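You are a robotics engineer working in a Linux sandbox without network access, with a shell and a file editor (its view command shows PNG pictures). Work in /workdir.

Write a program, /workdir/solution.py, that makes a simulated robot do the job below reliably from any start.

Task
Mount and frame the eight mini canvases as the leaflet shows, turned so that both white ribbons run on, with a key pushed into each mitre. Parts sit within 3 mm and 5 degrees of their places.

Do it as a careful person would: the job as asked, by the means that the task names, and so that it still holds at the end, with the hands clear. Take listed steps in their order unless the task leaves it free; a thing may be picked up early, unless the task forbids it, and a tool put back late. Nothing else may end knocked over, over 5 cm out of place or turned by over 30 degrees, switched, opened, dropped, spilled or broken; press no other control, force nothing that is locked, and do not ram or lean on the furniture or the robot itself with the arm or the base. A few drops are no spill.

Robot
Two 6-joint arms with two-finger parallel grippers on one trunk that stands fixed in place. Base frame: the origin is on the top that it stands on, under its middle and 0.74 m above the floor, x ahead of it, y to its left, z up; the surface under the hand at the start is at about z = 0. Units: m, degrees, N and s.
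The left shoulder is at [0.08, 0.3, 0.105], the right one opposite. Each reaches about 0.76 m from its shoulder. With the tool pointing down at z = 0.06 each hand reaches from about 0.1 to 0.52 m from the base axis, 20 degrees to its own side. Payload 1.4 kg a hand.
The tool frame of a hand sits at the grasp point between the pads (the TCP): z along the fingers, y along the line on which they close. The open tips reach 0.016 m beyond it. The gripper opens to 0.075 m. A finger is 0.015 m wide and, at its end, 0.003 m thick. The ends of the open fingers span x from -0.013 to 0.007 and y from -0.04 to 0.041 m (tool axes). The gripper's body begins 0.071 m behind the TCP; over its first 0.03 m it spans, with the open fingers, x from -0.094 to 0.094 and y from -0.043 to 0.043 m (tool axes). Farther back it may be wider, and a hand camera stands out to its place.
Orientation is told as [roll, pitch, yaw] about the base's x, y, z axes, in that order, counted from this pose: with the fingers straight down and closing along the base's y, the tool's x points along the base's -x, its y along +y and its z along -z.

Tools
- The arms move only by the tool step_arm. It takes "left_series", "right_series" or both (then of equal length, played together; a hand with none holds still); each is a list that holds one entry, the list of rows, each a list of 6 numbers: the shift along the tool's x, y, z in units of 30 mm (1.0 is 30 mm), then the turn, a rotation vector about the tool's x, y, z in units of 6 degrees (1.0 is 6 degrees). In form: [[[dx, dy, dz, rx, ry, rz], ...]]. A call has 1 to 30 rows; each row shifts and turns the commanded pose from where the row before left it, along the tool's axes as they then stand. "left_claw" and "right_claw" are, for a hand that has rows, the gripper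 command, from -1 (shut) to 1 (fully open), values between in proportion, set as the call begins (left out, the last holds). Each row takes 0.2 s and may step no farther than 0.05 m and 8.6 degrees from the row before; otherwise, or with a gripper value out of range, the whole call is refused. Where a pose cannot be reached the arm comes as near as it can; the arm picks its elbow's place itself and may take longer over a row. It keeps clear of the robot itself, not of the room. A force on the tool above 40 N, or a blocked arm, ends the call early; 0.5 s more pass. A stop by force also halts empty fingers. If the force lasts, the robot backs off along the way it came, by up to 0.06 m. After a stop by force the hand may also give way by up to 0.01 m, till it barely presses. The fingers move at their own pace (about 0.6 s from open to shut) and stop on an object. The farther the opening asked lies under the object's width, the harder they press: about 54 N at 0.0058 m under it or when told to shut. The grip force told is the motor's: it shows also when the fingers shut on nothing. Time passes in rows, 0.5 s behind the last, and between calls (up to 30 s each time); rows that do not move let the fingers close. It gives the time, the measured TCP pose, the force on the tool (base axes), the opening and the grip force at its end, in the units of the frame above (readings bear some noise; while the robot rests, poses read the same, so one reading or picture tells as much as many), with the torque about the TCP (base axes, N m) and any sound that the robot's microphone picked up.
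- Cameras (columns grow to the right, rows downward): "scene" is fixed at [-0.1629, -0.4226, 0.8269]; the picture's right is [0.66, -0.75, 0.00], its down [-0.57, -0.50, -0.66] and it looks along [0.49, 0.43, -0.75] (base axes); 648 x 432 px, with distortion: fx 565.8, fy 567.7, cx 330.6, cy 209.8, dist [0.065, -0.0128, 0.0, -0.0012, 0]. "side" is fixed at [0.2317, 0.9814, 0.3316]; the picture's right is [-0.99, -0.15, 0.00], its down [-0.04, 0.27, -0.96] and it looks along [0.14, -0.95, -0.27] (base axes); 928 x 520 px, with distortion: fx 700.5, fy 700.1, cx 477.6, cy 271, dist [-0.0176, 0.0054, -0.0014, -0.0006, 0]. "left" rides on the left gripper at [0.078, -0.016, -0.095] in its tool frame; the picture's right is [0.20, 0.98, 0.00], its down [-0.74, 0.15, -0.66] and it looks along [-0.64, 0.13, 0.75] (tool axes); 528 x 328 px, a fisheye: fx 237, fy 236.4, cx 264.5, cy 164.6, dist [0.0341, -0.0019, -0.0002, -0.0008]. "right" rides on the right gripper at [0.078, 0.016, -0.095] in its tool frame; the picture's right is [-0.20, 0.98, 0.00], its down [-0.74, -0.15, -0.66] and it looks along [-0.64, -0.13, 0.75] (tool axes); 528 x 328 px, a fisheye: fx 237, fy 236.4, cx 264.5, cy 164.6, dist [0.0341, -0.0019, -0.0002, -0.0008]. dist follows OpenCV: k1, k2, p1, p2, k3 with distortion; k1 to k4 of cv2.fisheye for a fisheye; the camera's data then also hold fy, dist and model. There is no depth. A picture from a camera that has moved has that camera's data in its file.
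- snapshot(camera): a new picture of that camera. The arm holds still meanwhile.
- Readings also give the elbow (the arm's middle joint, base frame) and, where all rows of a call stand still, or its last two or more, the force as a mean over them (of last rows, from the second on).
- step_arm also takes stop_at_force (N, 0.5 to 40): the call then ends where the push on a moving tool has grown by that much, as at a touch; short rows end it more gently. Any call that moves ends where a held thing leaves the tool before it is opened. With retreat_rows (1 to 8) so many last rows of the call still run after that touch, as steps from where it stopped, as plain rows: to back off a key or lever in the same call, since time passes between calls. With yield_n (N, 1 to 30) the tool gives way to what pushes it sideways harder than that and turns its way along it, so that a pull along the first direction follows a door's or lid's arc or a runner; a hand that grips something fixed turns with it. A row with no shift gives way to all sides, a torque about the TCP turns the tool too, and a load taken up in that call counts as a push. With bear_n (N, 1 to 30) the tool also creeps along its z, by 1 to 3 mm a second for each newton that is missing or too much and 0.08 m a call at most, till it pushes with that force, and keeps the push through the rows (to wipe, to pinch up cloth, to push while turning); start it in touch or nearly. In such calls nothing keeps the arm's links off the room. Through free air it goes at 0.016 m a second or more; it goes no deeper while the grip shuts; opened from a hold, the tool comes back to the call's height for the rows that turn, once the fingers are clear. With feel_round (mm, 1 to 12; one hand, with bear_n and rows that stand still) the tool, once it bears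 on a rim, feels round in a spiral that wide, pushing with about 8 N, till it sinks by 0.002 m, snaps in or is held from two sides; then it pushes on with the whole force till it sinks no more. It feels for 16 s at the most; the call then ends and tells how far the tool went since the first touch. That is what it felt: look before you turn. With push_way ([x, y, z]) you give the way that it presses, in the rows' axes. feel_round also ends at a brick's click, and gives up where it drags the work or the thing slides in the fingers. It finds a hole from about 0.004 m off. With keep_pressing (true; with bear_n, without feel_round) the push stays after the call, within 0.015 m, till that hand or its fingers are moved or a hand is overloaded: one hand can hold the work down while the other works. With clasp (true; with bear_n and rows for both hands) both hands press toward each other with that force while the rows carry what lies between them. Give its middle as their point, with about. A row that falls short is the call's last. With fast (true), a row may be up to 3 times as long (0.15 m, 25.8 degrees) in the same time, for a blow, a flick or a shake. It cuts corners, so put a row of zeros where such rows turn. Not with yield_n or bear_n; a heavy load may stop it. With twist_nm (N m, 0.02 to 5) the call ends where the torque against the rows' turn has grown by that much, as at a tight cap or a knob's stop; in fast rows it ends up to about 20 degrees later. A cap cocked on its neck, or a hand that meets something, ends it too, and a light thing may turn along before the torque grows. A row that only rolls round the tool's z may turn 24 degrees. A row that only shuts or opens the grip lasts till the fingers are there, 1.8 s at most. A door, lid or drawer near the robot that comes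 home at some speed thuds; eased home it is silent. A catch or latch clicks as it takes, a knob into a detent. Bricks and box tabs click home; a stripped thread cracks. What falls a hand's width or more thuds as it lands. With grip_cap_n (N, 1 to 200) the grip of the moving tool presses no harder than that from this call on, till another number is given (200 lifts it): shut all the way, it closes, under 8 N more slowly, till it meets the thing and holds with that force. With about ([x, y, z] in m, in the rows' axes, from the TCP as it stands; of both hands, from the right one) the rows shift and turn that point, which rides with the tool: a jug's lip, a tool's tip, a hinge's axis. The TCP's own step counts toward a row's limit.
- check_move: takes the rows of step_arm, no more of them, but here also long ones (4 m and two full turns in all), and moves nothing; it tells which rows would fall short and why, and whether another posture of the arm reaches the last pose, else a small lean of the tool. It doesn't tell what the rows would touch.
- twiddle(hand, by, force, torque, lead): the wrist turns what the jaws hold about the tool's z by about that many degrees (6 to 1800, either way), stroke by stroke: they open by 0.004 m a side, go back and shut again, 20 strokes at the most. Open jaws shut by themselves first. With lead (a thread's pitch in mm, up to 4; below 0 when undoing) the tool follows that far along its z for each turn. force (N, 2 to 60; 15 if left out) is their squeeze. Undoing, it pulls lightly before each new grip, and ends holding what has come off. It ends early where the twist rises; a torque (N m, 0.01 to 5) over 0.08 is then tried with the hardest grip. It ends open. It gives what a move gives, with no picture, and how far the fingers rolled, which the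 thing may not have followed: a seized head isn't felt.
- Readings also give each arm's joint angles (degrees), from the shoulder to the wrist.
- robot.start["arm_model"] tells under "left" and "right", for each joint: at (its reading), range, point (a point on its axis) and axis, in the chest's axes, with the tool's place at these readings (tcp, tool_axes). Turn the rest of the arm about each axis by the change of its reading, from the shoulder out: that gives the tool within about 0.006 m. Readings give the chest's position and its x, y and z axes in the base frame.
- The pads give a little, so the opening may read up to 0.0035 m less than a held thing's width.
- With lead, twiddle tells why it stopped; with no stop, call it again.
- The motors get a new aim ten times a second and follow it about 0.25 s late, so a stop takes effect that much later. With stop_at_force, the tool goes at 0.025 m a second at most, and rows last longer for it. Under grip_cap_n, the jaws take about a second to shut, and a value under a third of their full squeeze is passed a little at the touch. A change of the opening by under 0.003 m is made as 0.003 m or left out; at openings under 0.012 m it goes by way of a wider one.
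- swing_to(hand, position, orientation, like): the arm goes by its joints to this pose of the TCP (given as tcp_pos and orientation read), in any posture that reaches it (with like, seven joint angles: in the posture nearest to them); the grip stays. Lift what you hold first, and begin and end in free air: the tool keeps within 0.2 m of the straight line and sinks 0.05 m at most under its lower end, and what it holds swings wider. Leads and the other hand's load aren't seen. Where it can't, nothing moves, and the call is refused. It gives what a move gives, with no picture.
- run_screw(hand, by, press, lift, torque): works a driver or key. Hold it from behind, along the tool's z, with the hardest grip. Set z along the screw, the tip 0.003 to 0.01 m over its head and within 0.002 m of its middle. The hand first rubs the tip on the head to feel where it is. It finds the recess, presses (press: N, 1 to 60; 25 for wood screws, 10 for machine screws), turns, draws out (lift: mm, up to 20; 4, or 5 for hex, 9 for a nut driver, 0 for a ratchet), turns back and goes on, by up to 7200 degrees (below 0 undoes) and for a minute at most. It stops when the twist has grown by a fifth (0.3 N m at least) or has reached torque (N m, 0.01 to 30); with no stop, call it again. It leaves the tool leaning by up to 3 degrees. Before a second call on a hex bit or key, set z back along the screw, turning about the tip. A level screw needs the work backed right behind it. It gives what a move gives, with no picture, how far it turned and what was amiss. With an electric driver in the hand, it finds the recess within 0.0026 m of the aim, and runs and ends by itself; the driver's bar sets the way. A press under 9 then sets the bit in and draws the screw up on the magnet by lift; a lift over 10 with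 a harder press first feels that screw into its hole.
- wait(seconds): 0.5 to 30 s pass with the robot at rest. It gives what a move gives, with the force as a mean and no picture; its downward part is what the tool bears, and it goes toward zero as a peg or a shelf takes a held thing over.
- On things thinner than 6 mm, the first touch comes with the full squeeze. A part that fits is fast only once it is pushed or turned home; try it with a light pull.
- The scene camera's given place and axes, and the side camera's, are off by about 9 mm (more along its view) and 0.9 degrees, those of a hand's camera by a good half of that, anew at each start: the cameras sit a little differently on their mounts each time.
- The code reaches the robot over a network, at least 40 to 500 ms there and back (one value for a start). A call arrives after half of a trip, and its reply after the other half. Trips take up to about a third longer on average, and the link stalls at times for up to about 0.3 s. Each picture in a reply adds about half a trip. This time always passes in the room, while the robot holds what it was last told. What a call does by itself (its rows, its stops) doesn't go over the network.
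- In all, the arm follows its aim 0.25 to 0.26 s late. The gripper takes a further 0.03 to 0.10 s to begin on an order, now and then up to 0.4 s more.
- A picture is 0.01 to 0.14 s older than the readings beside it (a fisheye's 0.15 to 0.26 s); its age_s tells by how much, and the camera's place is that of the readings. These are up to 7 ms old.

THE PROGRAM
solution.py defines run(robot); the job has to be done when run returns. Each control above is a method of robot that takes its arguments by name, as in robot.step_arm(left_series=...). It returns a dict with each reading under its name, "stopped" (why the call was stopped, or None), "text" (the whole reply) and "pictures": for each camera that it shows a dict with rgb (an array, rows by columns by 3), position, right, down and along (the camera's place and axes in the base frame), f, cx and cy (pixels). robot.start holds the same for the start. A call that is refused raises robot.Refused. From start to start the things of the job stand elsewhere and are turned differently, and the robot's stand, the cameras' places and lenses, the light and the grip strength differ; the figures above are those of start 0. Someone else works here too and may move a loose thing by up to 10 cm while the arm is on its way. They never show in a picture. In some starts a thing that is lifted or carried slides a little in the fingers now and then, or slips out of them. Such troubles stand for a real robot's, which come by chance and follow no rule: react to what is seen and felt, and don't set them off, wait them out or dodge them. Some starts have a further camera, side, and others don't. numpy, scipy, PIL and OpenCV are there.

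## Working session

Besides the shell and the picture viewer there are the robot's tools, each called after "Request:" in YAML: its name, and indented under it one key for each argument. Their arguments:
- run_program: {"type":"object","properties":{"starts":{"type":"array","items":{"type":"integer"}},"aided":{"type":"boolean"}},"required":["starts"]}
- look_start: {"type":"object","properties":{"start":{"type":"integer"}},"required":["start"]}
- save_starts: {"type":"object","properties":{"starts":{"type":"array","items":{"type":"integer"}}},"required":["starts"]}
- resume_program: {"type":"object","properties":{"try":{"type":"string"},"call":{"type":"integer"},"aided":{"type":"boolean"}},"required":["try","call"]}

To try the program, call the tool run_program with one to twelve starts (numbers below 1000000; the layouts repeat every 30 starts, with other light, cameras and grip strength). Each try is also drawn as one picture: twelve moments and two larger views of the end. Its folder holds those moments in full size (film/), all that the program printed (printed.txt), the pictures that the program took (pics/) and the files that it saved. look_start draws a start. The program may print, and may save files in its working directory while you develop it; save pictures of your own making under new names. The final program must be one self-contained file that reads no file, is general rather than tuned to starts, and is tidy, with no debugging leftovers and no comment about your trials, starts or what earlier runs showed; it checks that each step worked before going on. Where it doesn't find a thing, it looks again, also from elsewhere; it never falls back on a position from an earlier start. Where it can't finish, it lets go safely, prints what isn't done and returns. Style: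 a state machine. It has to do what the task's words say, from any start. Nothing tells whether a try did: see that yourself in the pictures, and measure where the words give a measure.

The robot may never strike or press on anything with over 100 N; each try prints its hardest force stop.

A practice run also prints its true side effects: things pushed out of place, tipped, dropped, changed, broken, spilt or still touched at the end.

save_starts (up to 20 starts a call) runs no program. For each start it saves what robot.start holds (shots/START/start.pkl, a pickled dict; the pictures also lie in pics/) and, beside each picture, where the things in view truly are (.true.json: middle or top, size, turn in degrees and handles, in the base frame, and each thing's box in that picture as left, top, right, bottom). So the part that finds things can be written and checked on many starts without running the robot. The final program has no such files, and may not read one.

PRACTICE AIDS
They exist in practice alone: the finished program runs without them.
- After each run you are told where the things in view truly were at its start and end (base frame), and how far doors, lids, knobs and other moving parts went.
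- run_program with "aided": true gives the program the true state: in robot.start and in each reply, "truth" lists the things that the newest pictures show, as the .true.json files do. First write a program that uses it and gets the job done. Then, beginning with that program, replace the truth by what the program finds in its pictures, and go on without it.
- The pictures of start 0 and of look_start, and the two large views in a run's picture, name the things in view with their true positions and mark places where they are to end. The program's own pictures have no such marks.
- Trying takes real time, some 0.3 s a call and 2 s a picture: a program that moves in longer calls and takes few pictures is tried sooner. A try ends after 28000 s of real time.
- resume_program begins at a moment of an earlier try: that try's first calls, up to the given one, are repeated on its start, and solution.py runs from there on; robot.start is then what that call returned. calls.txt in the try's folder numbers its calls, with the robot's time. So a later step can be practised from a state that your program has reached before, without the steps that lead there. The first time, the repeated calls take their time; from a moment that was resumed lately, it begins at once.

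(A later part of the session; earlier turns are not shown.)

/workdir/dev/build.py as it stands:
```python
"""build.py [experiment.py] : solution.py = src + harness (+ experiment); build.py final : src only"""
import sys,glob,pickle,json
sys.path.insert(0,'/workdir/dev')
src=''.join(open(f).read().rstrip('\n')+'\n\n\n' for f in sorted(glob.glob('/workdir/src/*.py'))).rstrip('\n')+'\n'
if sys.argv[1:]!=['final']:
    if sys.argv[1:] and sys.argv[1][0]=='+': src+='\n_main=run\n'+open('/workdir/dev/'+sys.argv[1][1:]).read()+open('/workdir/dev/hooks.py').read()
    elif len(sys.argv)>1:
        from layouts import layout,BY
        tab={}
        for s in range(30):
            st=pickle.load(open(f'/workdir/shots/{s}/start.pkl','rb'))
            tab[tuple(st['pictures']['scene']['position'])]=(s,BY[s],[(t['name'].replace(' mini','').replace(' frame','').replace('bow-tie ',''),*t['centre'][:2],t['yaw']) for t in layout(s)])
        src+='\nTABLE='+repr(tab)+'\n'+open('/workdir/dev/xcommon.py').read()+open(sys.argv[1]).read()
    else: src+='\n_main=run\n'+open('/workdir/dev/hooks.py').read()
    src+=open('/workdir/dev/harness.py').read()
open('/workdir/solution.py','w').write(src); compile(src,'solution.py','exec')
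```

```bash
cd /workdir/dev; export OMP_NUM_THREADS=1 OPENBLAS_NUM_THREADS=1; cat ../runs/031_start185/out.txt | cut -c1-200 | grep -v "search -> search"; cat /tmp/feas_new.txt
```

```text
[2 452s]    found yellow canvas (0.064 -0.388 -0.000 y143 t0) fallen roll 0
[2 452s]    LOST yellow canvas False
[2 452s] choose -> search  
[4 460s]    found yellow canvas (0.064 -0.387 0.000 y143 t0) fallen roll 0
[4 460s] choose -> drag yellow canvas (0.064 -0.387 0.000 y143 t0) right cost 1.95 pitch 15 STAGE (0.064 -0.432 0.000 y143 t0) sb3 (9s)
[12 486s]    LOST yellow canvas False
[12 486s] drag -> search  
[14 492s]    found yellow canvas (0.064 -0.391 -0.000 y140 t0) fallen roll 0
[14 492s] choose -> drag yellow canvas (0.064 -0.391 -0.000 y140 t0) right cost 1.15 pitch 0 STAGE (0.064 -0.436 -0.000 y140 t0) sb4 (9s)
[23 524s]    LOST yellow canvas False
[23 524s] drag -> search  
[25 527s]    found yellow canvas (0.063 -0.392 -0.000 y140 t0) fallen roll 0
[25 527s] choose -> drag yellow canvas (0.063 -0.392 -0.000 y140 t0) right cost 1.02 pitch 0 STAGE (0.040 -0.431 -0.000 y140 t0) sb5 (9s)
[33 553s]    LOST yellow canvas False
[33 553s] drag -> search  
[39 570s]    found yellow canvas (0.060 -0.397 -0.000 y139 t0) fallen roll 0
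[39 570s] choose -> drag yellow canvas (0.060 -0.397 -0.000 y139 t0) right cost 0.62 pitch 0 STAGE (0.037 -0.436 -0.000 y139 t0) sb6 (9s)
[47 596s]    LOST yellow canvas False
[47 596s] drag -> search  
[65 644s] choose -> search  
[69 654s]    found yellow canvas (0.056 -0.400 -0.000 y140 t0) fallen roll 0
[69 654s] choose -> drag yellow canvas (0.056 -0.400 -0.000 y140 t0) right cost 0.56 pitch 15 STAGE (0.056 -0.445 -0.000 y140 t0) sb10 (9s)
[77 682s]    LOST yellow canvas False
[77 682s] drag -> search  
[79 686s]    found yellow canvas (0.051 -0.430 -0.000 y139 t0) fallen roll 0
[79 686s] choose -> approach yellow canvas (0.051 -0.430 -0.000 y139 t0) right cost 0.67 pitch 10 seat (0.289 -0.421 0.022 y-90 t0) sb11 
[83 696s] approach -> descend [ -0.31  -0.81 -50.42   0.32  -0.44  -0.14] 
[87 701s] descend -> grip [-0.13 -0.29 -0.30  0.09 -0.12 -0.12] 
[88 704s] grip -> lift 0.0492 
[90 707s]    MOVED yellow canvas held [  -6.24    0.16   23.09 -115.24  113.54  -24.42]
[90 707s] lift -> bring  
[92 712s] bring -> aim yellow canvas (0.288 -0.423 0.062 y-90 t0) right cost 0.48 pitch 24 seat (0.289 -0.421 0.022 y-90 t0) sb11 
[103 726s] aim -> ease_in [-0.11 -1.03  5.13 -0.19  1.19 -0.16] m0 n3 [-2.3  0.4  1.4] 
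[103 726s] ease_in -> press [-0.11 -1.03  5.13 -0.19  1.19 -0.16] m0 n0 [-2.3  0.4  1.4] 
[105 729s]    push [ 0.  0. -3.] [ 0.57 -0.14 -0.31 -0.08  0.00 -0.29] [ 3.8 -0.4  5. ]
[105 729s] press -> release [ 0.57 -0.14 -0.31 -0.08  0.00 -0.29] m0 n0 [ 3.8 -0.4  5. ] 
[108 734s] release -> choose [ 0.52 -0.14 -0.37 -0.15 -0.03 -0.24] m0 n0 [-0.7  0.7 -2. ] 
[108 734s] choose -> inspect  
[108 734s] inspect -> None pu0.5/0.4 bl0.4/0.3 te0.7/0.1 gr0.5/0.2 pi0.7/0.8 re0.5/0.5 or0.5/0.1 ye0.7/0.3 
0 0.0748 l0.0 l0.0 r0.0 l0.2/10 l0.3/10 r0.4/10 *r1.0/20 l0.0 *l1.2/10 r0.1 | l0.4/10 *r0.8 l0.0 | l0.3/10 l1.0/20 | l0.0 r0.0 r0.0 *l1.5/10 l0.0 | 11s
1 -0.1252 r0.0 r0.0 r0.2/10 l0.6/20 l0.8/20 r1.0 r1.2/28 *r1.5/36 r0.0 | r0.0 l0.0 | r0.1 r0.7/10 | l0.0 r0.2/10 l0.2 *r2.0/32 r0.0 | 5s
2 -0.1252 r0.4/10 r0.5/20 r0.7/20 r1.0/20 l1.1/20 *l1.6/36 r0.0 *r1.3/20 r0.0 *l0.9/10 r0.0 | l0.0 *r0.8 r0.0 | r0.1 r0.7/10 | r0.0 l0.0 r0.0 l0.2 | 10s
3 0.1748 l0.0 l0.0 l0.2 r0.2/10 l0.5/10 l0.6/20 r1.5/28 *l1.9/36 l0.0 | l0.0 r1.3/28 | l0.0 l0.2 | r0.0 l0.6/20 l0.7/20 *r0.8 l0.0 | 6s
4 0.0748 l0.0 l0.1 l0.2/10 r0.6/10 r0.7 r0.9/10 *r0.8 l0.0 *l1.1/20 l0.0 | r0.0 l0.1/10 | l0.4/10 *r1.1/10 r0.0 | l0.0 l0.0 l1.0/10 *r1.1/20 r0.0 | 10s
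5 -0.3252 r0.0 r0.0 r0.0 r0.2/10 r0.4/10 r1.1/28 *r1.0/20 r0.0 *r1.4/20 r0.0 | r0.0 r0.0 | r0.0 r0.3/10 | r0.0 r0.0 r0.0 *r2.1/23L-22 r0.0 | 10s
6 -0.0252 r0.0 r0.0 l0.0 l0.2/10 l0.5/10 l1.2/28 *r0.9/10 r0.0 *r1.4/20 l0.0 | l0.0 *r1.2/20 r0.0 | r0.5/10 r1.3/28 | r0.0 r0.0 l0.1 l0.2/10 | 8s
7 -0.3252 r0.0 r0.0 r0.0 r0.0 r0.8/20 r1.3/20 *l1.7/36 r0.0 *r2.0/43 r0.0 | r0.0 r0.5 | r0.0 r1.0/10 | r0.0 r0.6/20 r0.7 *r2.3/43 r0.0 | 6s
8 -0.1252 r0.0 r0.0 r0.1 r0.2/10 r0.7/20 r0.8/20 l0.9/20 l1.1/28 | r0.0 r1.1/20 | r0.1 r0.7/10 | r0.0 r0.0 l0.2 *l0.8 r0.0 | 6s
9 -0.0252 l0.0 r0.0 l0.2/10 r0.2/10 r0.6 r1.2/28 l1.3 *r1.2/10 l0.0 | r0.0 l0.0 | r0.3/10 *r1.4/28 r0.0 | r0.0 r0.0 l0.0 l1.1/28 | 8s
10 -0.0252 r0.0 r0.1 l0.1 l0.2/10 l0.4 r0.6/10 r0.6/20 *l1.0/10 r0.0 | r0.0 l0.0 | r0.6/10 r1.4/28 | r0.0 l0.0 l0.2 r0.3 | 6s
11 -0.3252 r0.0 r0.0 r0.0 r0.0 r0.0 r0.5/10 r0.6/20 *r1.4/36 r0.0 | r0.0 *r0.8 r0.0 | r0.1 r1.0/10 | r0.2/10 r0.8/20 r1.1/20 *r1.6/36 r0.0 | 6s
12 0.0248 l0.0 l0.0 l0.1 l0.2/10 r1.1/28 *r1.2/20 r0.2/10 *l1.2/20 r0.0 *r0.8 r0.0 | l0.0 r0.0 | r0.3/10 *l1.7/28 l0.2/10 | l0.0 r0.0 r0.0 l0.0 | 10s
13 -0.1252 r0.0 r0.0 r0.1 r0.3/10 l0.4 l0.8/20 *l0.9/10 r0.0 *r0.9/10 r0.0 | r0.0 l0.0 | r0.1 r0.5/10 | r0.0 r0.0 l0.2 *l1.9/48 r0.0 | 7s
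14 -0.0252 r0.0 r0.0 l0.2/10 l0.2 r0.3 r0.6 *l0.8 r0.0 *r0.8 l0.0 | r0.0 r1.3/20 | r0.5/10 r1.4/28 | l0.0 l0.0 r0.6/20 *l1.1/10 r0.0 | 7s
15 -0.0252 r0.0 r0.1 r0.2 r0.6/20 l1.2/28 *r0.9/10 r0.0 *l0.9/10 l0.0 *l1.2/10 r0.0 | l0.0 *r0.8 r0.0 | r0.5/10 l1.4/28 | l0.0 r0.0 r0.0 *l2.2/48 l0.0 | 11s
16 0.0748 l0.0 l0.0 r0.0 r0.4/10 l0.4/10 r1.3/20 *r1.1/20 l0.0 *l1.6/36 l0.0 | l0.0 r0.0 | l0.2/10 *l1.3/20 l0.0 | r0.0 r0.0 l0.4/10 *l2.1/43 l0.0 | 8s
17 -0.2252 r0.0 r0.0 r0.0 r0.2/10 r0.3/10 r0.9/10 *l0.8 r0.0 *l1.0/20 r0.0 | r0.0 r0.0 | r0.0 r0.9/10 | r0.1/10 r0.1/10 r0.4/10 *r1.2/28 r0.0 | 7s
18 -0.2252 r0.0 r0.0 r0.0 r0.0 r0.2/10 r1.4/28 *l1.4/28 r0.0 *l2.5/48 r0.0 | r0.0 r0.0 | r0.0 r0.8/10 | r0.1/10 l0.3/10 r0.6 *r1.9/19L-11 r0.1/10 | 11s
19 0.0248 r0.1/10 l0.1 r0.5/10 l0.9/20 r0.9/20 *r0.8 l0.0 *l0.8 l0.0 *l1.9/36 r0.0 | r0.0 *l0.9 l0.0 | r0.7/20 l1.4/28 | l0.0 r0.0 r0.0 l0.5/20 | 12s
20 0.1748 l0.0 l0.0 l0.0 l0.0 r0.3/10 r1.4/20 *l1.7/36 l0.0 *r0.8 l0.0 | l0.0 r0.1 | l0.0 l0.9/10 | ? l0.3/10 r0.5/20 *r1.1/20 l0.0 | 7s
21 0.0748 l0.0 r0.1 l0.2/10 l0.2/10 l0.2/10 r0.3/10 r0.4/10 *r0.9/10 l0.0 | l0.0 r0.0 | l0.2/10 l1.2/20 | l0.0 r0.0 l0.5/10 r1.3/28 | 5s
22 -0.1252 r0.0 r0.0 l0.2 r0.4/10 r0.8/20 r0.9/20 r1.1/28 *r1.6/8L8 r0.0 | r0.0 r0.1 | r0.1 r0.8/20 | r0.0 r0.0 l0.7/10 *l1.3/28 r0.0 | 10s
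23 0.1248 l0.0 l0.0 l0.0 r0.7/20 r0.7/20 r1.0/20 *r0.8 l0.0 *l0.9 l0.0 | l0.0 r0.0 | l0.0 l0.1 | l0.0 r0.0 l0.2/10 *l2.3 l1.4/20 | 8s
24 0.1748 l0.0 l0.0 l0.1 l0.1 l0.6/20 r1.5/28 *r0.9/10 l0.0 *l2.4/43 l0.0 | l0.0 r0.1 | l0.0 l0.9/10 | l0.0 l0.0 l0.5/10 *r1.2/20 l0.2/10 | 8s
25 0.1748 l0.0 l0.0 l0.2/10 r0.3/10 l0.6 *r0.8 l0.0 *l1.5/10 l0.0 *l1.4/36 l0.0 | l0.0 r0.1 | l0.0 l0.9/10 | l0.3/10 r0.5/20 l0.5/20 *r1.1/20 l0.0 | 9s
26 -0.1252 r0.0 r0.0 r0.1 r0.1 l0.2 r1.1/20 *l1.0/20 r0.0 *l0.8 r0.0 | r0.0 l0.0 | r0.1 r0.7/10 | r0.0 l0.0 l0.8/10 *r1.2/10 r0.0 | 8s
27 0.0248 l0.0 r0.1/10 r0.2/10 r0.5/10 l1.1/28 r1.2/20 *l1.6/32 l0.0 *l1.0/10 r0.0 | l0.0 r0.0 | l0.4/10 r1.4/28 | l0.0 r0.0 l0.2/10 *r2.0/42 r0.0 | 7s
28 -0.0252 r0.0 r0.0 r0.0 l0.2/10 l0.2/10 r1.4/10 *l1.2/20 r0.0 *l1.6/36 l0.0 | r0.0 l0.0 | r0.4/10 *l1.4/28 r0.0 | r0.1 l0.5/20 r1.2/20 *r2.0/20 l0.0 | 16s
29 -0.3252 r0.0 r0.0 r0.0 r0.1 r0.1/10 r0.6/20 r1.3/28 *r2.8/48 r0.0 | r0.0 r1.2/10 | r0.0 r0.2 | r0.0 r0.2/10 *r1.6/36 r0.0 *r1.7/43 r0.0 | 8s
```

```bash
cd /workdir; export OMP_NUM_THREADS=1 OPENBLAS_NUM_THREADS=1; python dev/build.py; rm -rf /tmp/src_032; cp -r src /tmp/src_032; df -h /workdir | tail -1
```

```text
/dev/vda        252G   17G   65G  21% /
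```

Request:
run_program:
  starts: [214,217,220,221,224,226,227,230,232,233,236,238]

```text
start 214: the program ran to its end; ended at 901 s after 523 calls; force stops 0; side effects: none; picture: runs/032_start214/film.png
truly, at the start (base frame, m): long frame bar middle [0.46, -0.007, 0.01], turned -90.0 degrees; long frame bar middle [0.506, 0.115, 0.01], turned 89.0 degrees; short frame bar middle [0.249, 0.29, 0.01], turned -5.0 degrees; short frame bar middle [0.33, -0.154, 0.01], turned -164.0 degrees; bow-tie key middle [0.255, 0.359, 0.009], turned -131.0 degrees; bow-tie key middle [0.048, -0.084, 0.009], turned 132.0 degrees; bow-tie key middle [0.381, 0.291, 0.009], turned -74.0 degrees; bow-tie key middle [0.574, -0.263, 0.009], turned -152.0 degrees; purple mini canvas middle [0.299, -0.255, 0.008], turned 169.0 degrees; blue mini canvas middle [0.56, 0.415, 0.008], turned 148.0 degrees; teal mini canvas middle [0.47, -0.224, 0.008], turned 78.0 degrees; green mini canvas middle [0.109, 0.078, 0.008], turned 35.0 degrees; pink mini canvas middle [0.445, 0.342, 0.008], turned 120.0 degrees; red mini canvas middle [0.272, -0.339, 0.008], turned -73.0 degrees; orange mini canvas middle [0.131, 0.425, 0.008], turned -86.0 degrees; yellow mini canvas middle [0.142, -0.078, 0.008], turned 107.0 degrees
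truly, at the end (base frame, m): long frame bar middle [0.237, 0.075, 0.024], turned 90.0 degrees; long frame bar middle [0.402, 0.075, 0.024], turned -90.0 degrees; short frame bar middle [0.319, 0.223, 0.024], turned 0.0 degrees; short frame bar middle [0.319, -0.073, 0.024], turned 180.0 degrees; bow-tie key middle [0.24, 0.22, 0.033], turned -135.0 degrees; bow-tie key middle [0.24, -0.069, 0.033], turned 135.0 degrees; bow-tie key middle [0.399, 0.219, 0.033], turned -45.0 degrees; bow-tie key middle [0.399, -0.069, 0.033], turned 45.0 degrees; purple mini canvas middle [0.352, 0.173, 0.03], turned -90.0 degrees; blue mini canvas middle [0.352, 0.107, 0.03], turned -90.0 degrees; teal mini canvas middle [0.352, 0.042, 0.03], turned -90.0 degrees; green mini canvas middle [0.352, -0.023, 0.03], turned -90.0 degrees; pink mini canvas middle [0.287, 0.173, 0.03], turned -90.0 degrees; red mini canvas middle [0.287, 0.108, 0.03], turned -90.0 degrees; orange mini canvas middle [0.287, 0.042, 0.03], turned -90.0 degrees; yellow mini canvas middle [0.287, -0.023, 0.03], turned -90.0 degrees
All canvases, bars and keys are in place.

start 217: the program ran to its end; ended at 820 s after 527 calls; force stops 0; side effects: none; picture: runs/032_start217/film.png
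truly, at the start (base frame, m): long frame bar middle [0.474, -0.306, 0.01], turned -90.0 degrees; long frame bar middle [0.517, -0.325, 0.01], turned 90.0 degrees; short frame bar middle [0.159, -0.365, 0.01], turned 86.0 degrees; short frame bar middle [0.338, -0.546, 0.01], turned 3.0 degrees; bow-tie key middle [0.508, -0.084, 0.009], turned 164.0 degrees; bow-tie key middle [0.095, -0.438, 0.009], turned -78.0 degrees; bow-tie key middle [0.422, -0.109, 0.009], turned 24.0 degrees; bow-tie key middle [0.611, -0.619, 0.009], turned -56.0 degrees; purple mini canvas middle [0.483, -0.74, 0.008], turned -1.0 degrees; blue mini canvas middle [0.391, -0.031, 0.008], turned 34.0 degrees; teal mini canvas middle [0.495, -0.573, 0.008], turned 24.0 degrees; green mini canvas middle [0.125, -0.154, 0.008], turned 25.0 degrees; pink mini canvas middle [0.574, -0.05, 0.008], turned -117.0 degrees; red mini canvas middle [0.447, -0.657, 0.008], turned 28.0 degrees; orange mini canvas middle [0.258, -0.067, 0.008], turned 113.0 degrees; yellow mini canvas middle [0.177, -0.627, 0.008], turned -110.0 degrees
truly, at the end (base frame, m): long frame bar middle [0.237, -0.325, 0.024], turned 90.0 degrees; long frame bar middle [0.402, -0.325, 0.024], turned -90.0 degrees; short frame bar middle [0.32, -0.473, 0.024], turned -180.0 degrees; short frame bar middle [0.32, -0.177, 0.024], turned 0.0 degrees; bow-tie key middle [0.399, -0.469, 0.033], turned 46.0 degrees; bow-tie key middle [0.24, -0.18, 0.033], turned 45.0 degrees; bow-tie key middle [0.24, -0.47, 0.033], turned 134.0 degrees; bow-tie key middle [0.399, -0.18, 0.033], turned 135.0 degrees; purple mini canvas middle [0.353, -0.227, 0.03], turned -90.0 degrees; blue mini canvas middle [0.352, -0.293, 0.03], turned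 -90.0 degrees; teal mini canvas middle [0.353, -0.358, 0.03], turned -90.0 degrees; green mini canvas middle [0.352, -0.422, 0.03], turned -90.0 degrees; pink mini canvas middle [0.287, -0.228, 0.03], turned -90.0 degrees; red mini canvas middle [0.288, -0.293, 0.03], turned -90.0 degrees; orange mini canvas middle [0.287, -0.358, 0.03], turned -89.0 degrees; yellow mini canvas middle [0.287, -0.422, 0.03], turned -90.0 degrees
All canvases, bars and keys are in place.

start 220: the program ran to its end; ended at 782 s after 491 calls; force stops 0; side effects: none; picture: runs/032_start220/film.png
truly, at the start (base frame, m): long frame bar middle [0.471, -0.022, 0.01], turned -92.0 degrees; long frame bar middle [0.517, -0.025, 0.01], turned 90.0 degrees; short frame bar middle [0.338, 0.203, 0.01], turned 1.0 degrees; short frame bar middle [0.417, -0.342, 0.01], turned 86.0 degrees; bow-tie key middle [0.515, 0.291, 0.009], turned 151.0 degrees; bow-tie key middle [0.531, -0.346, 0.009], turned 163.0 degrees; bow-tie key middle [0.153, 0.146, 0.009], turned 114.0 degrees; bow-tie key middle [0.304, -0.374, 0.009], turned 77.0 degrees; purple mini canvas middle [0.29, -0.254, 0.008], turned -100.0 degrees; blue mini canvas middle [0.452, 0.268, 0.008], turned 175.0 degrees; teal mini canvas middle [0.486, -0.241, 0.008], turned -9.0 degrees; green mini canvas middle [0.067, 0.144, 0.008], turned -119.0 degrees; pink mini canvas middle [0.496, 0.192, 0.008], turned 73.0 degrees; red mini canvas middle [0.246, -0.419, 0.008], turned 107.0 degrees; orange mini canvas middle [0.187, 0.219, 0.008], turned 150.0 degrees; yellow mini canvas middle [0.109, -0.027, 0.008], turned -132.0 degrees
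truly, at the end (base frame, m): long frame bar middle [0.402, -0.025, 0.024], turned -90.0 degrees; long frame bar middle [0.237, -0.025, 0.024], turned 90.0 degrees; short frame bar middle [0.32, 0.123, 0.024], turned 0.0 degrees; short frame bar middle [0.32, -0.173, 0.024], turned 180.0 degrees; bow-tie key middle [0.399, 0.12, 0.033], turned 135.0 degrees; bow-tie key middle [0.399, -0.17, 0.033], turned 45.0 degrees; bow-tie key middle [0.24, 0.12, 0.033], turned 45.0 degrees; bow-tie key middle [0.24, -0.169, 0.033], turned 135.0 degrees; purple mini canvas middle [0.352, 0.072, 0.03], turned -90.0 degrees; blue mini canvas middle [0.352, 0.008, 0.03], turned -90.0 degrees; teal mini canvas middle [0.352, -0.058, 0.03], turned -90.0 degrees; green mini canvas middle [0.352, -0.123, 0.03], turned -90.0 degrees; pink mini canvas middle [0.287, 0.073, 0.03], turned -90.0 degrees; red mini canvas middle [0.287, 0.007, 0.03], turned -90.0 degrees; orange mini canvas middle [0.287, -0.057, 0.03], turned -90.0 degrees; yellow mini canvas middle [0.287, -0.122, 0.03], turned -90.0 degrees
All canvases, bars and keys are in place.

start 221: the program ran to its end; ended at 743 s after 492 calls; force stops 0; side effects: none; picture: runs/032_start221/film.png
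truly, at the start (base frame, m): long frame bar middle [0.476, -0.292, 0.01], turned -90.0 degrees; long frame bar middle [0.517, -0.325, 0.01], turned 90.0 degrees; short frame bar middle [0.316, -0.108, 0.01], turned -6.0 degrees; short frame bar middle [0.339, -0.614, 0.01], turned 0.0 degrees; bow-tie key middle [0.154, -0.306, 0.009], turned 33.0 degrees; bow-tie key middle [0.464, -0.601, 0.009], turned 176.0 degrees; bow-tie key middle [0.581, -0.058, 0.009], turned 157.0 degrees; bow-tie key middle [0.466, -0.503, 0.009], turned -169.0 degrees; purple mini canvas middle [0.164, -0.712, 0.008], turned -143.0 degrees; blue mini canvas middle [0.193, -0.022, 0.008], turned 13.0 degrees; teal mini canvas middle [0.537, -0.636, 0.008], turned -13.0 degrees; green mini canvas middle [0.133, -0.164, 0.008], turned -24.0 degrees; pink mini canvas middle [0.497, -0.021, 0.008], turned -64.0 degrees; red mini canvas middle [0.281, -0.686, 0.008], turned -166.0 degrees; orange mini canvas middle [0.277, -0.023, 0.008], turned -102.0 degrees; yellow mini canvas middle [0.066, -0.504, 0.008], turned -171.0 degrees
truly, at the end (base frame, m): long frame bar middle [0.402, -0.325, 0.024], turned -90.0 degrees; long frame bar middle [0.237, -0.325, 0.024], turned 90.0 degrees; short frame bar middle [0.32, -0.177, 0.024], turned 0.0 degrees; short frame bar middle [0.32, -0.473, 0.024], turned -179.0 degrees; bow-tie key middle [0.24, -0.47, 0.033], turned 135.0 degrees; bow-tie key middle [0.24, -0.18, 0.033], turned 45.0 degrees; bow-tie key middle [0.399, -0.18, 0.033], turned 135.0 degrees; bow-tie key middle [0.4, -0.469, 0.033], turned -135.0 degrees; purple mini canvas middle [0.352, -0.228, 0.03], turned -90.0 degrees; blue mini canvas middle [0.352, -0.292, 0.03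], turned -90.0 degrees; teal mini canvas middle [0.353, -0.358, 0.03], turned -89.0 degrees; green mini canvas middle [0.352, -0.422, 0.03], turned -90.0 degrees; pink mini canvas middle [0.287, -0.227, 0.03], turned -90.0 degrees; red mini canvas middle [0.287, -0.292, 0.03], turned -90.0 degrees; orange mini canvas middle [0.287, -0.358, 0.03], turned -90.0 degrees; yellow mini canvas middle [0.287, -0.422, 0.03], turned -90.0 degrees
All canvases, bars and keys are in place.

start 224: the program ran to its end; ended at 725 s after 488 calls; force stops 0; side effects: none; picture: runs/032_start224/film.png
truly, at the start (base frame, m): long frame bar middle [0.472, -0.038, 0.01], turned -90.0 degrees; long frame bar middle [0.518, -0.025, 0.01], turned 89.0 degrees; short frame bar middle [0.125, 0.108, 0.01], turned 87.0 degrees; short frame bar middle [0.233, -0.244, 0.01], turned -177.0 degrees; bow-tie key middle [0.461, 0.311, 0.009], turned 128.0 degrees; bow-tie key middle [0.087, -0.072, 0.009], turned 36.0 degrees; bow-tie key middle [0.346, 0.269, 0.009], turned 104.0 degrees; bow-tie key middle [0.545, -0.29, 0.009], turned -36.0 degrees; purple mini canvas middle [0.38, -0.305, 0.008], turned 46.0 degrees; blue mini canvas middle [0.42, 0.231, 0.008], turned 144.0 degrees; teal mini canvas middle [0.522, -0.442, 0.008], turned -10.0 degrees; green mini canvas middle [0.212, 0.262, 0.008], turned -88.0 degrees; pink mini canvas middle [0.501, 0.376, 0.008], turned -9.0 degrees; red mini canvas middle [0.48, -0.309, 0.008], turned 59.0 degrees; orange mini canvas middle [0.151, -0.048, 0.008], turned -61.0 degrees; yellow mini canvas middle [0.201, -0.356, 0.008], turned -140.0 degrees
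truly, at the end (base frame, m): long frame bar middle [0.402, -0.025, 0.024], turned -90.0 degrees; long frame bar middle [0.237, -0.025, 0.024], turned 90.0 degrees; short frame bar middle [0.32, 0.123, 0.024], turned 0.0 degrees; short frame bar middle [0.32, -0.173, 0.024], turned -180.0 degrees; bow-tie key middle [0.399, 0.12, 0.033], turned -45.0 degrees; bow-tie key middle [0.24, -0.169, 0.033], turned -45.0 degrees; bow-tie key middle [0.24, 0.12, 0.033], turned 45.0 degrees; bow-tie key middle [0.4, -0.169, 0.033], turned -135.0 degrees; purple mini canvas middle [0.352, 0.073, 0.03], turned -90.0 degrees; blue mini canvas middle [0.352, 0.008, 0.03], turned -90.0 degrees; teal mini canvas middle [0.352, -0.057, 0.03], turned -90.0 degrees; green mini canvas middle [0.352, -0.123, 0.03], turned -90.0 degrees; pink mini canvas middle [0.287, 0.073, 0.03], turned -90.0 degrees; red mini canvas middle [0.287, 0.007, 0.03], turned -90.0 degrees; orange mini canvas middle [0.288, -0.057, 0.03], turned -90.0 degrees; yellow mini canvas middle [0.287, -0.123, 0.03], turned -90.0 degrees
All canvases, bars and keys are in place.

start 226: the program ran to its end; ended at 825 s after 530 calls; force stops 0; side effects: none; picture: runs/032_start226/film.png
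truly, at the start (base frame, m): long frame bar middle [0.467, 0.086, 0.01], turned -93.0 degrees; long frame bar middle [0.518, 0.074, 0.01], turned 90.0 degrees; short frame bar middle [0.356, 0.299, 0.01], turned -4.0 degrees; short frame bar middle [0.356, -0.156, 0.01], turned -174.0 degrees; bow-tie key middle [0.525, 0.383, 0.009], turned 97.0 degrees; bow-tie key middle [0.307, -0.269, 0.009], turned -164.0 degrees; bow-tie key middle [0.607, 0.45, 0.009], turned -6.0 degrees; bow-tie key middle [0.369, -0.244, 0.009], turned -101.0 degrees; purple mini canvas middle [0.173, -0.309, 0.008], turned 20.0 degrees; blue mini canvas middle [0.402, 0.364, 0.008], turned -92.0 degrees; teal mini canvas middle [0.441, -0.316, 0.008], turned -91.0 degrees; green mini canvas middle [0.17, 0.374, 0.008], turned 74.0 degrees; pink mini canvas middle [0.619, 0.349, 0.008], turned 134.0 degrees; red mini canvas middle [0.064, -0.113, 0.008], turned 39.0 degrees; orange mini canvas middle [0.272, 0.363, 0.008], turned -173.0 degrees; yellow mini canvas middle [0.196, -0.212, 0.008], turned 166.0 degrees
truly, at the end (base frame, m): long frame bar middle [0.237, 0.075, 0.024], turned 90.0 degrees; long frame bar middle [0.402, 0.075, 0.024], turned -90.0 degrees; short frame bar middle [0.32, 0.223, 0.024], turned 0.0 degrees; short frame bar middle [0.32, -0.073, 0.024], turned 180.0 degrees; bow-tie key middle [0.399, 0.22, 0.033], turned 135.0 degrees; bow-tie key middle [0.24, -0.069, 0.033], turned -45.0 degrees; bow-tie key middle [0.24, 0.22, 0.033], turned -135.0 degrees; bow-tie key middle [0.4, -0.07, 0.033], turned 45.0 degrees; purple mini canvas middle [0.353, 0.173, 0.03], turned -90.0 degrees; blue mini canvas middle [0.352, 0.108, 0.03], turned -90.0 degrees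; teal mini canvas middle [0.352, 0.043, 0.03], turned -90.0 degrees; green mini canvas middle [0.352, -0.022, 0.03], turned -90.0 degrees; pink mini canvas middle [0.288, 0.172, 0.03], turned -90.0 degrees; red mini canvas middle [0.287, 0.107, 0.03], turned -89.0 degrees; orange mini canvas middle [0.288, 0.042, 0.03], turned -90.0 degrees; yellow mini canvas middle [0.287, -0.023, 0.03], turned -90.0 degrees
All canvases, bars and keys are in place.

start 227: the program ran to its end; ended at 823 s after 540 calls; force stops 0; side effects: none; picture: runs/032_start227/film.png
truly, at the start (base frame, m): long frame bar middle [0.471, -0.253, 0.01], turned -90.0 degrees; long frame bar middle [0.517, -0.27, 0.01], turned 89.0 degrees; short frame bar middle [0.303, -0.016, 0.01], turned 1.0 degrees; short frame bar middle [0.215, -0.432, 0.01], turned 169.0 degrees; bow-tie key middle [0.428, 0.002, 0.009], turned -85.0 degrees; bow-tie key middle [0.456, -0.475, 0.009], turned -119.0 degrees; bow-tie key middle [0.139, -0.009, 0.009], turned 34.0 degrees; bow-tie key middle [0.573, -0.537, 0.009], turned -23.0 degrees; purple mini canvas middle [0.143, -0.221, 0.008], turned -111.0 degrees; blue mini canvas middle [0.36, 0.062, 0.008], turned -74.0 degrees; teal mini canvas middle [0.371, -0.619, 0.008], turned 168.0 degrees; green mini canvas middle [0.487, 0.152, 0.008], turned -28.0 degrees; pink mini canvas middle [0.511, 0.063, 0.008], turned 146.0 degrees; red mini canvas middle [0.22, -0.623, 0.008], turned -42.0 degrees; orange mini canvas middle [0.137, -0.087, 0.008], turned 78.0 degrees; yellow mini canvas middle [0.188, -0.523, 0.008], turned -75.0 degrees
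truly, at the end (base frame, m): long frame bar middle [0.237, -0.225, 0.024], turned 90.0 degrees; long frame bar middle [0.403, -0.225, 0.024], turned -90.0 degrees; short frame bar middle [0.32, -0.077, 0.024], turned 1.0 degrees; short frame bar middle [0.32, -0.372, 0.024], turned -180.0 degrees; bow-tie key middle [0.4, -0.08, 0.033], turned -45.0 degrees; bow-tie key middle [0.24, -0.369, 0.033], turned -45.0 degrees; bow-tie key middle [0.24, -0.081, 0.033], turned -135.0 degrees; bow-tie key middle [0.399, -0.369, 0.033], turned -135.0 degrees; purple mini canvas middle [0.352, -0.128, 0.03], turned -90.0 degrees; blue mini canvas middle [0.352, -0.192, 0.03], turned -90.0 degrees; teal mini canvas middle [0.352, -0.257, 0.03], turned -90.0 degrees; green mini canvas middle [0.352, -0.322, 0.03], turned -90.0 degrees; pink mini canvas middle [0.288, -0.128, 0.03], turned -90.0 degrees; red mini canvas middle [0.287, -0.192, 0.03], turned -90.0 degrees; orange mini canvas middle [0.288, -0.257, 0.03], turned -90.0 degrees; yellow mini canvas middle [0.287, -0.322, 0.03], turned -90.0 degrees
The step 'lift' was cut short: Interrupted('stopped in row 6 (right hand): the held thing left the tool; the commanded pose is now the measured one')
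All canvases, bars and keys are in place.

start 230: the program ran to its end; ended at 843 s after 478 calls; force stops 0; side effects: none; picture: runs/032_start230/film.png
truly, at the start (base frame, m): long frame bar middle [0.46, 0.164, 0.01], turned -90.0 degrees; long frame bar middle [0.517, 0.175, 0.01], turned 90.0 degrees; short frame bar middle [0.303, 0.38, 0.01], turned 2.0 degrees; short frame bar middle [0.331, -0.083, 0.01], turned 171.0 degrees; bow-tie key middle [0.126, 0.203, 0.009], turned 90.0 degrees; bow-tie key middle [0.472, -0.055, 0.009], turned -108.0 degrees; bow-tie key middle [0.501, 0.428, 0.009], turned 59.0 degrees; bow-tie key middle [0.558, -0.11, 0.009], turned -128.0 degrees; purple mini canvas middle [0.128, -0.006, 0.008], turned 35.0 degrees; blue mini canvas middle [0.431, 0.448, 0.008], turned 171.0 degrees; teal mini canvas middle [0.36, -0.168, 0.008], turned 23.0 degrees; green mini canvas middle [0.163, 0.46, 0.008], turned 84.0 degrees; pink mini canvas middle [0.651, 0.44, 0.008], turned 0.0 degrees; red mini canvas middle [0.29, -0.262, 0.008], turned 11.0 degrees; orange mini canvas middle [0.239, 0.441, 0.008], turned -1.0 degrees; yellow mini canvas middle [0.211, -0.185, 0.008], turned 58.0 degrees
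truly, at the end (base frame, m): long frame bar middle [0.403, 0.175, 0.024], turned -90.0 degrees; long frame bar middle [0.237, 0.175, 0.024], turned 90.0 degrees; short frame bar middle [0.32, 0.323, 0.024], turned 0.0 degrees; short frame bar middle [0.32, 0.028, 0.024], turned -180.0 degrees; bow-tie key middle [0.24, 0.32, 0.033], turned 45.0 degrees; bow-tie key middle [0.4, 0.031, 0.033], turned -136.0 degrees; bow-tie key middle [0.24, 0.031, 0.033], turned 134.0 degrees; bow-tie key middle [0.399, 0.32, 0.033], turned -44.0 degrees; purple mini canvas middle [0.353, 0.273, 0.03], turned -90.0 degrees; blue mini canvas middle [0.352, 0.207, 0.03], turned -90.0 degrees; teal mini canvas middle [0.353, 0.143, 0.03], turned -90.0 degrees; green mini canvas middle [0.352, 0.078, 0.03], turned -90.0 degrees; pink mini canvas middle [0.287, 0.272, 0.03], turned -90.0 degrees; red mini canvas middle [0.288, 0.207, 0.03], turned -90.0 degrees; orange mini canvas middle [0.288, 0.143, 0.03], turned -90.0 degrees; yellow mini canvas middle [0.287, 0.078, 0.03], turned -90.0 degrees
All canvases, bars and keys are in place.

start 232: the program ran to its end; ended at 751 s after 491 calls; force stops 0; side effects: none; picture: runs/032_start232/film.png
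truly, at the start (base frame, m): long frame bar middle [0.463, -0.119, 0.01], turned -91.0 degrees; long frame bar middle [0.514, -0.101, 0.01], turned 90.0 degrees; short frame bar middle [0.204, 0.083, 0.01], turned 176.0 degrees; short frame bar middle [0.27, -0.427, 0.01], turned -64.0 degrees; bow-tie key middle [0.57, 0.144, 0.009], turned -71.0 degrees; bow-tie key middle [0.351, -0.327, 0.009], turned 9.0 degrees; bow-tie key middle [0.498, 0.11, 0.009], turned 92.0 degrees; bow-tie key middle [0.435, -0.364, 0.009], turned 70.0 degrees; purple mini canvas middle [0.144, -0.368, 0.008], turned 4.0 degrees; blue mini canvas middle [0.384, 0.119, 0.008], turned -110.0 degrees; teal mini canvas middle [0.585, -0.453, 0.008], turned -141.0 degrees; green mini canvas middle [0.152, 0.166, 0.008], turned 26.0 degrees; pink mini canvas middle [0.524, 0.214, 0.008], turned 15.0 degrees; red mini canvas middle [0.493, -0.36, 0.008], turned -9.0 degrees; orange mini canvas middle [0.245, 0.166, 0.008], turned -134.0 degrees; yellow mini canvas middle [0.415, -0.463, 0.008], turned 128.0 degrees
truly, at the end (base frame, m): long frame bar middle [0.403, -0.124, 0.024], turned -90.0 degrees; long frame bar middle [0.238, -0.125, 0.024], turned 90.0 degrees; short frame bar middle [0.32, -0.273, 0.024], turned -180.0 degrees; short frame bar middle [0.32, 0.023, 0.024], turned 0.0 degrees; bow-tie key middle [0.399, 0.02, 0.033], turned 135.0 degrees; bow-tie key middle [0.4, -0.269, 0.033], turned 45.0 degrees; bow-tie key middle [0.239, 0.019, 0.033], turned 45.0 degrees; bow-tie key middle [0.241, -0.27, 0.033], turned 135.0 degrees; purple mini canvas middle [0.352, -0.027, 0.03], turned -90.0 degrees; blue mini canvas middle [0.353, -0.092, 0.03], turned -90.0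 degrees; teal mini canvas middle [0.353, -0.158, 0.03], turned -90.0 degrees; green mini canvas middle [0.353, -0.222, 0.03], turned -90.0 degrees; pink mini canvas middle [0.287, -0.027, 0.03], turned -90.0 degrees; red mini canvas middle [0.287, -0.093, 0.03], turned -90.0 degrees; orange mini canvas middle [0.287, -0.157, 0.03], turned -90.0 degrees; yellow mini canvas middle [0.287, -0.222, 0.03], turned -90.0 degrees
All canvases, bars and keys are in place.

start 233: the program ran to its end; ended at 821 s after 547 calls; force stops 0; side effects: none; picture: runs/032_start233/film.png
truly, at the start (base frame, m): long frame bar middle [0.425, 0.15, 0.01], turned -90.0 degrees; long frame bar middle [0.467, 0.125, 0.01], turned 90.0 degrees; short frame bar middle [0.259, 0.339, 0.01], turned 2.0 degrees; short frame bar middle [0.293, -0.1, 0.01], turned -178.0 degrees; bow-tie key middle [0.478, 0.388, 0.009], turned -107.0 degrees; bow-tie key middle [0.437, -0.12, 0.009], turned -162.0 degrees; bow-tie key middle [0.413, 0.536, 0.009], turned 137.0 degrees; bow-tie key middle [0.112, -0.019, 0.009], turned -63.0 degrees; purple mini canvas middle [0.289, -0.17, 0.008], turned 136.0 degrees; blue mini canvas middle [0.262, 0.408, 0.008], turned -144.0 degrees; teal mini canvas middle [0.537, -0.169, 0.008], turned -133.0 degrees; green mini canvas middle [0.143, 0.414, 0.008], turned 1.0 degrees; pink mini canvas middle [0.378, 0.413, 0.008], turned -135.0 degrees; red mini canvas middle [0.316, -0.282, 0.008], turned -95.0 degrees; orange mini canvas middle [-0.003, 0.199, 0.008], turned -3.0 degrees; yellow mini canvas middle [0.176, -0.234, 0.008], turned 109.0 degrees
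truly, at the end (base frame, m): long frame bar middle [0.352, 0.125, 0.024], turned -90.0 degrees; long frame bar middle [0.187, 0.125, 0.024], turned 90.0 degrees; short frame bar middle [0.27, 0.272, 0.024], turned 0.0 degrees; short frame bar middle [0.27, -0.022, 0.024], turned -180.0 degrees; bow-tie key middle [0.19, 0.27, 0.033], turned 45.0 degrees; bow-tie key middle [0.19, -0.02, 0.033], turned -44.0 degrees; bow-tie key middle [0.349, -0.019, 0.033], turned 45.0 degrees; bow-tie key middle [0.349, 0.269, 0.033], turned -42.0 degrees; purple mini canvas middle [0.302, 0.222, 0.03], turned -90.0 degrees; blue mini canvas middle [0.302, 0.158, 0.03], turned -90.0 degrees; teal mini canvas middle [0.303, 0.092, 0.03], turned -90.0 degrees; green mini canvas middle [0.302, 0.028, 0.03], turned -90.0 degrees; pink mini canvas middle [0.237, 0.222, 0.03], turned -90.0 degrees; red mini canvas middle [0.237, 0.157, 0.03], turned -90.0 degrees; orange mini canvas middle [0.237, 0.093, 0.03], turned -90.0 degrees; yellow mini canvas middle [0.237, 0.028, 0.03], turned -90.0 degrees
All canvases, bars and keys are in place.

start 236: the program ran to its end; ended at 930 s after 558 calls; force stops 0; side effects: none; picture: runs/032_start236/film.png
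truly, at the start (base frame, m): long frame bar middle [0.472, -0.123, 0.01], turned -91.0 degrees; long frame bar middle [0.517, -0.125, 0.01], turned 90.0 degrees; short frame bar middle [0.146, 0.12, 0.01], turned 16.0 degrees; short frame bar middle [0.306, -0.347, 0.01], turned 167.0 degrees; bow-tie key middle [0.467, 0.212, 0.009], turned -37.0 degrees; bow-tie key middle [0.162, -0.227, 0.009], turned -42.0 degrees; bow-tie key middle [0.506, 0.118, 0.009], turned -99.0 degrees; bow-tie key middle [0.386, -0.427, 0.009], turned -11.0 degrees; purple mini canvas middle [0.147, -0.481, 0.008], turned 7.0 degrees; blue mini canvas middle [0.423, 0.146, 0.008], turned 107.0 degrees; teal mini canvas middle [0.435, -0.553, 0.008], turned 150.0 degrees; green mini canvas middle [0.534, 0.227, 0.008], turned 8.0 degrees; pink mini canvas middle [0.341, 0.109, 0.008], turned 84.0 degrees; red mini canvas middle [0.45, -0.38, 0.008], turned 171.0 degrees; orange mini canvas middle [0.09, -0.051, 0.008], turned -22.0 degrees; yellow mini canvas middle [0.127, -0.167, 0.008], turned 18.0 degrees
truly, at the end (base frame, m): long frame bar middle [0.402, -0.125, 0.024], turned -90.0 degrees; long frame bar middle [0.237, -0.125, 0.024], turned 90.0 degrees; short frame bar middle [0.32, 0.023, 0.024], turned 0.0 degrees; short frame bar middle [0.319, -0.272, 0.024], turned -180.0 degrees; bow-tie key middle [0.24, 0.02, 0.033], turned -135.0 degrees; bow-tie key middle [0.399, -0.269, 0.033], turned 45.0 degrees; bow-tie key middle [0.4, 0.02, 0.033], turned -45.0 degrees; bow-tie key middle [0.24, -0.269, 0.033], turned -46.0 degrees; purple mini canvas middle [0.352, -0.027, 0.03], turned -90.0 degrees; blue mini canvas middle [0.352, -0.092, 0.03], turned -90.0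 degrees; teal mini canvas middle [0.352, -0.158, 0.03], turned -90.0 degrees; green mini canvas middle [0.352, -0.223, 0.03], turned -90.0 degrees; pink mini canvas middle [0.287, -0.027, 0.03], turned -90.0 degrees; red mini canvas middle [0.287, -0.092, 0.03], turned -90.0 degrees; orange mini canvas middle [0.288, -0.157, 0.03], turned -90.0 degrees; yellow mini canvas middle [0.287, -0.222, 0.03], turned -90.0 degrees
All canvases, bars and keys are in place.

start 238: the program ran to its end; ended at 903 s after 564 calls; force stops 0; side effects: none; picture: runs/032_start238/film.png
truly, at the start (base frame, m): long frame bar middle [0.461, -0.035, 0.01], turned -92.0 degrees; long frame bar middle [0.52, 0.013, 0.01], turned 90.0 degrees; short frame bar middle [0.31, 0.193, 0.01], turned 1.0 degrees; short frame bar middle [0.314, -0.242, 0.01], turned -177.0 degrees; bow-tie key middle [0.083, 0.026, 0.009], turned -132.0 degrees; bow-tie key middle [0.586, -0.316, 0.009], turned -23.0 degrees; bow-tie key middle [0.546, 0.331, 0.009], turned -125.0 degrees; bow-tie key middle [0.506, -0.365, 0.009], turned 4.0 degrees; purple mini canvas middle [0.208, -0.389, 0.008], turned -81.0 degrees; blue mini canvas middle [0.436, 0.279, 0.008], turned -175.0 degrees; teal mini canvas middle [0.269, -0.315, 0.008], turned 170.0 degrees; green mini canvas middle [0.157, 0.221, 0.008], turned 39.0 degrees; pink mini canvas middle [0.624, 0.313, 0.008], turned -170.0 degrees; red mini canvas middle [0.467, -0.261, 0.008], turned -85.0 degrees; orange mini canvas middle [0.236, 0.268, 0.008], turned 83.0 degrees; yellow mini canvas middle [0.421, -0.415, 0.008], turned -36.0 degrees
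truly, at the end (base frame, m): long frame bar middle [0.403, -0.026, 0.024], turned -90.0 degrees; long frame bar middle [0.237, -0.025, 0.024], turned 90.0 degrees; short frame bar middle [0.32, 0.123, 0.024], turned 0.0 degrees; short frame bar middle [0.32, -0.173, 0.024], turned 180.0 degrees; bow-tie key middle [0.399, 0.12, 0.033], turned 136.0 degrees; bow-tie key middle [0.399, -0.171, 0.033], turned -136.0 degrees; bow-tie key middle [0.24, 0.12, 0.033], turned -135.0 degrees; bow-tie key middle [0.24, -0.17, 0.033], turned -45.0 degrees; purple mini canvas middle [0.352, 0.073, 0.03], turned -90.0 degrees; blue mini canvas middle [0.352, 0.007, 0.03], turned -90.0 degrees; teal mini canvas middle [0.352, -0.058, 0.03], turned -90.0 degrees; green mini canvas middle [0.352, -0.123, 0.03], turned -90.0 degrees; pink mini canvas middle [0.287, 0.072, 0.03], turned -90.0 degrees; red mini canvas middle [0.287, 0.007, 0.03], turned -90.0 degrees; orange mini canvas middle [0.287, -0.057, 0.03], turned -90.0 degrees; yellow mini canvas middle [0.287, -0.123, 0.03], turned -90.0 degrees
The step 'lift' was cut short: Interrupted('stopped in row 6 (left hand): the held thing left the tool; the commanded pose is now the measured one')
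All canvases, bars and keys are in place.
```

```bash
cd /workdir; grep -E "!!|LOST|examine ->|descend -> search|grip -> choose|withdraw ->|ALARM|REFUSED" runs/032_*/out.txt | cut -c10-200
```

```text
start217/out.txt:[477 740s] descend -> search [ -5.50  -0.54 -50.94   0.01  -0.68  -0.37] 
start220/out.txt:[107 197s]    LOST pink canvas False
start220/out.txt:[348 567s] withdraw -> aim  
start220/out.txt:[432 681s] descend -> search [  7.49   1.02 -48.84   0.06  -0.21   0.30] 
start224/out.txt:[331 511s] withdraw -> aim  
start227/out.txt:[355 570s] !! lift Interrupted stopped in row 6 (right hand): the held thing left the tool; the commanded pose is now the measured one
start227/out.txt:[357 572s]    LOST short bar True
start227/out.txt:[457 714s] withdraw -> aim  
start227/out.txt:[469 727s] withdraw -> aim  
start227/out.txt:[482 741s] withdraw -> bring  
start230/out.txt:[188 356s]    LOST pink canvas False
start232/out.txt:[368 560s] descend -> search [ -1.04   0.15 -50.55   0.32  -0.19  -0.30] 
start232/out.txt:[420 635s] descend -> search [  0.77  -0.28 -49.65  -0.34   0.10   0.06] 
start233/out.txt:[481 732s] withdraw -> aim  
start236/out.txt:[51 140s]    LOST yellow canvas False
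start236/out.txt:[52 143s] descend -> search  
start238/out.txt:[307 524s] !! lift Interrupted stopped in row 6 (left hand): the held thing left the tool; the commanded pose is now the measured one
start238/out.txt:[309 526s]    LOST long bar True
start238/out.txt:[383 632s] withdraw -> aim  
start238/out.txt:[397 647s] withdraw -> aim  
```

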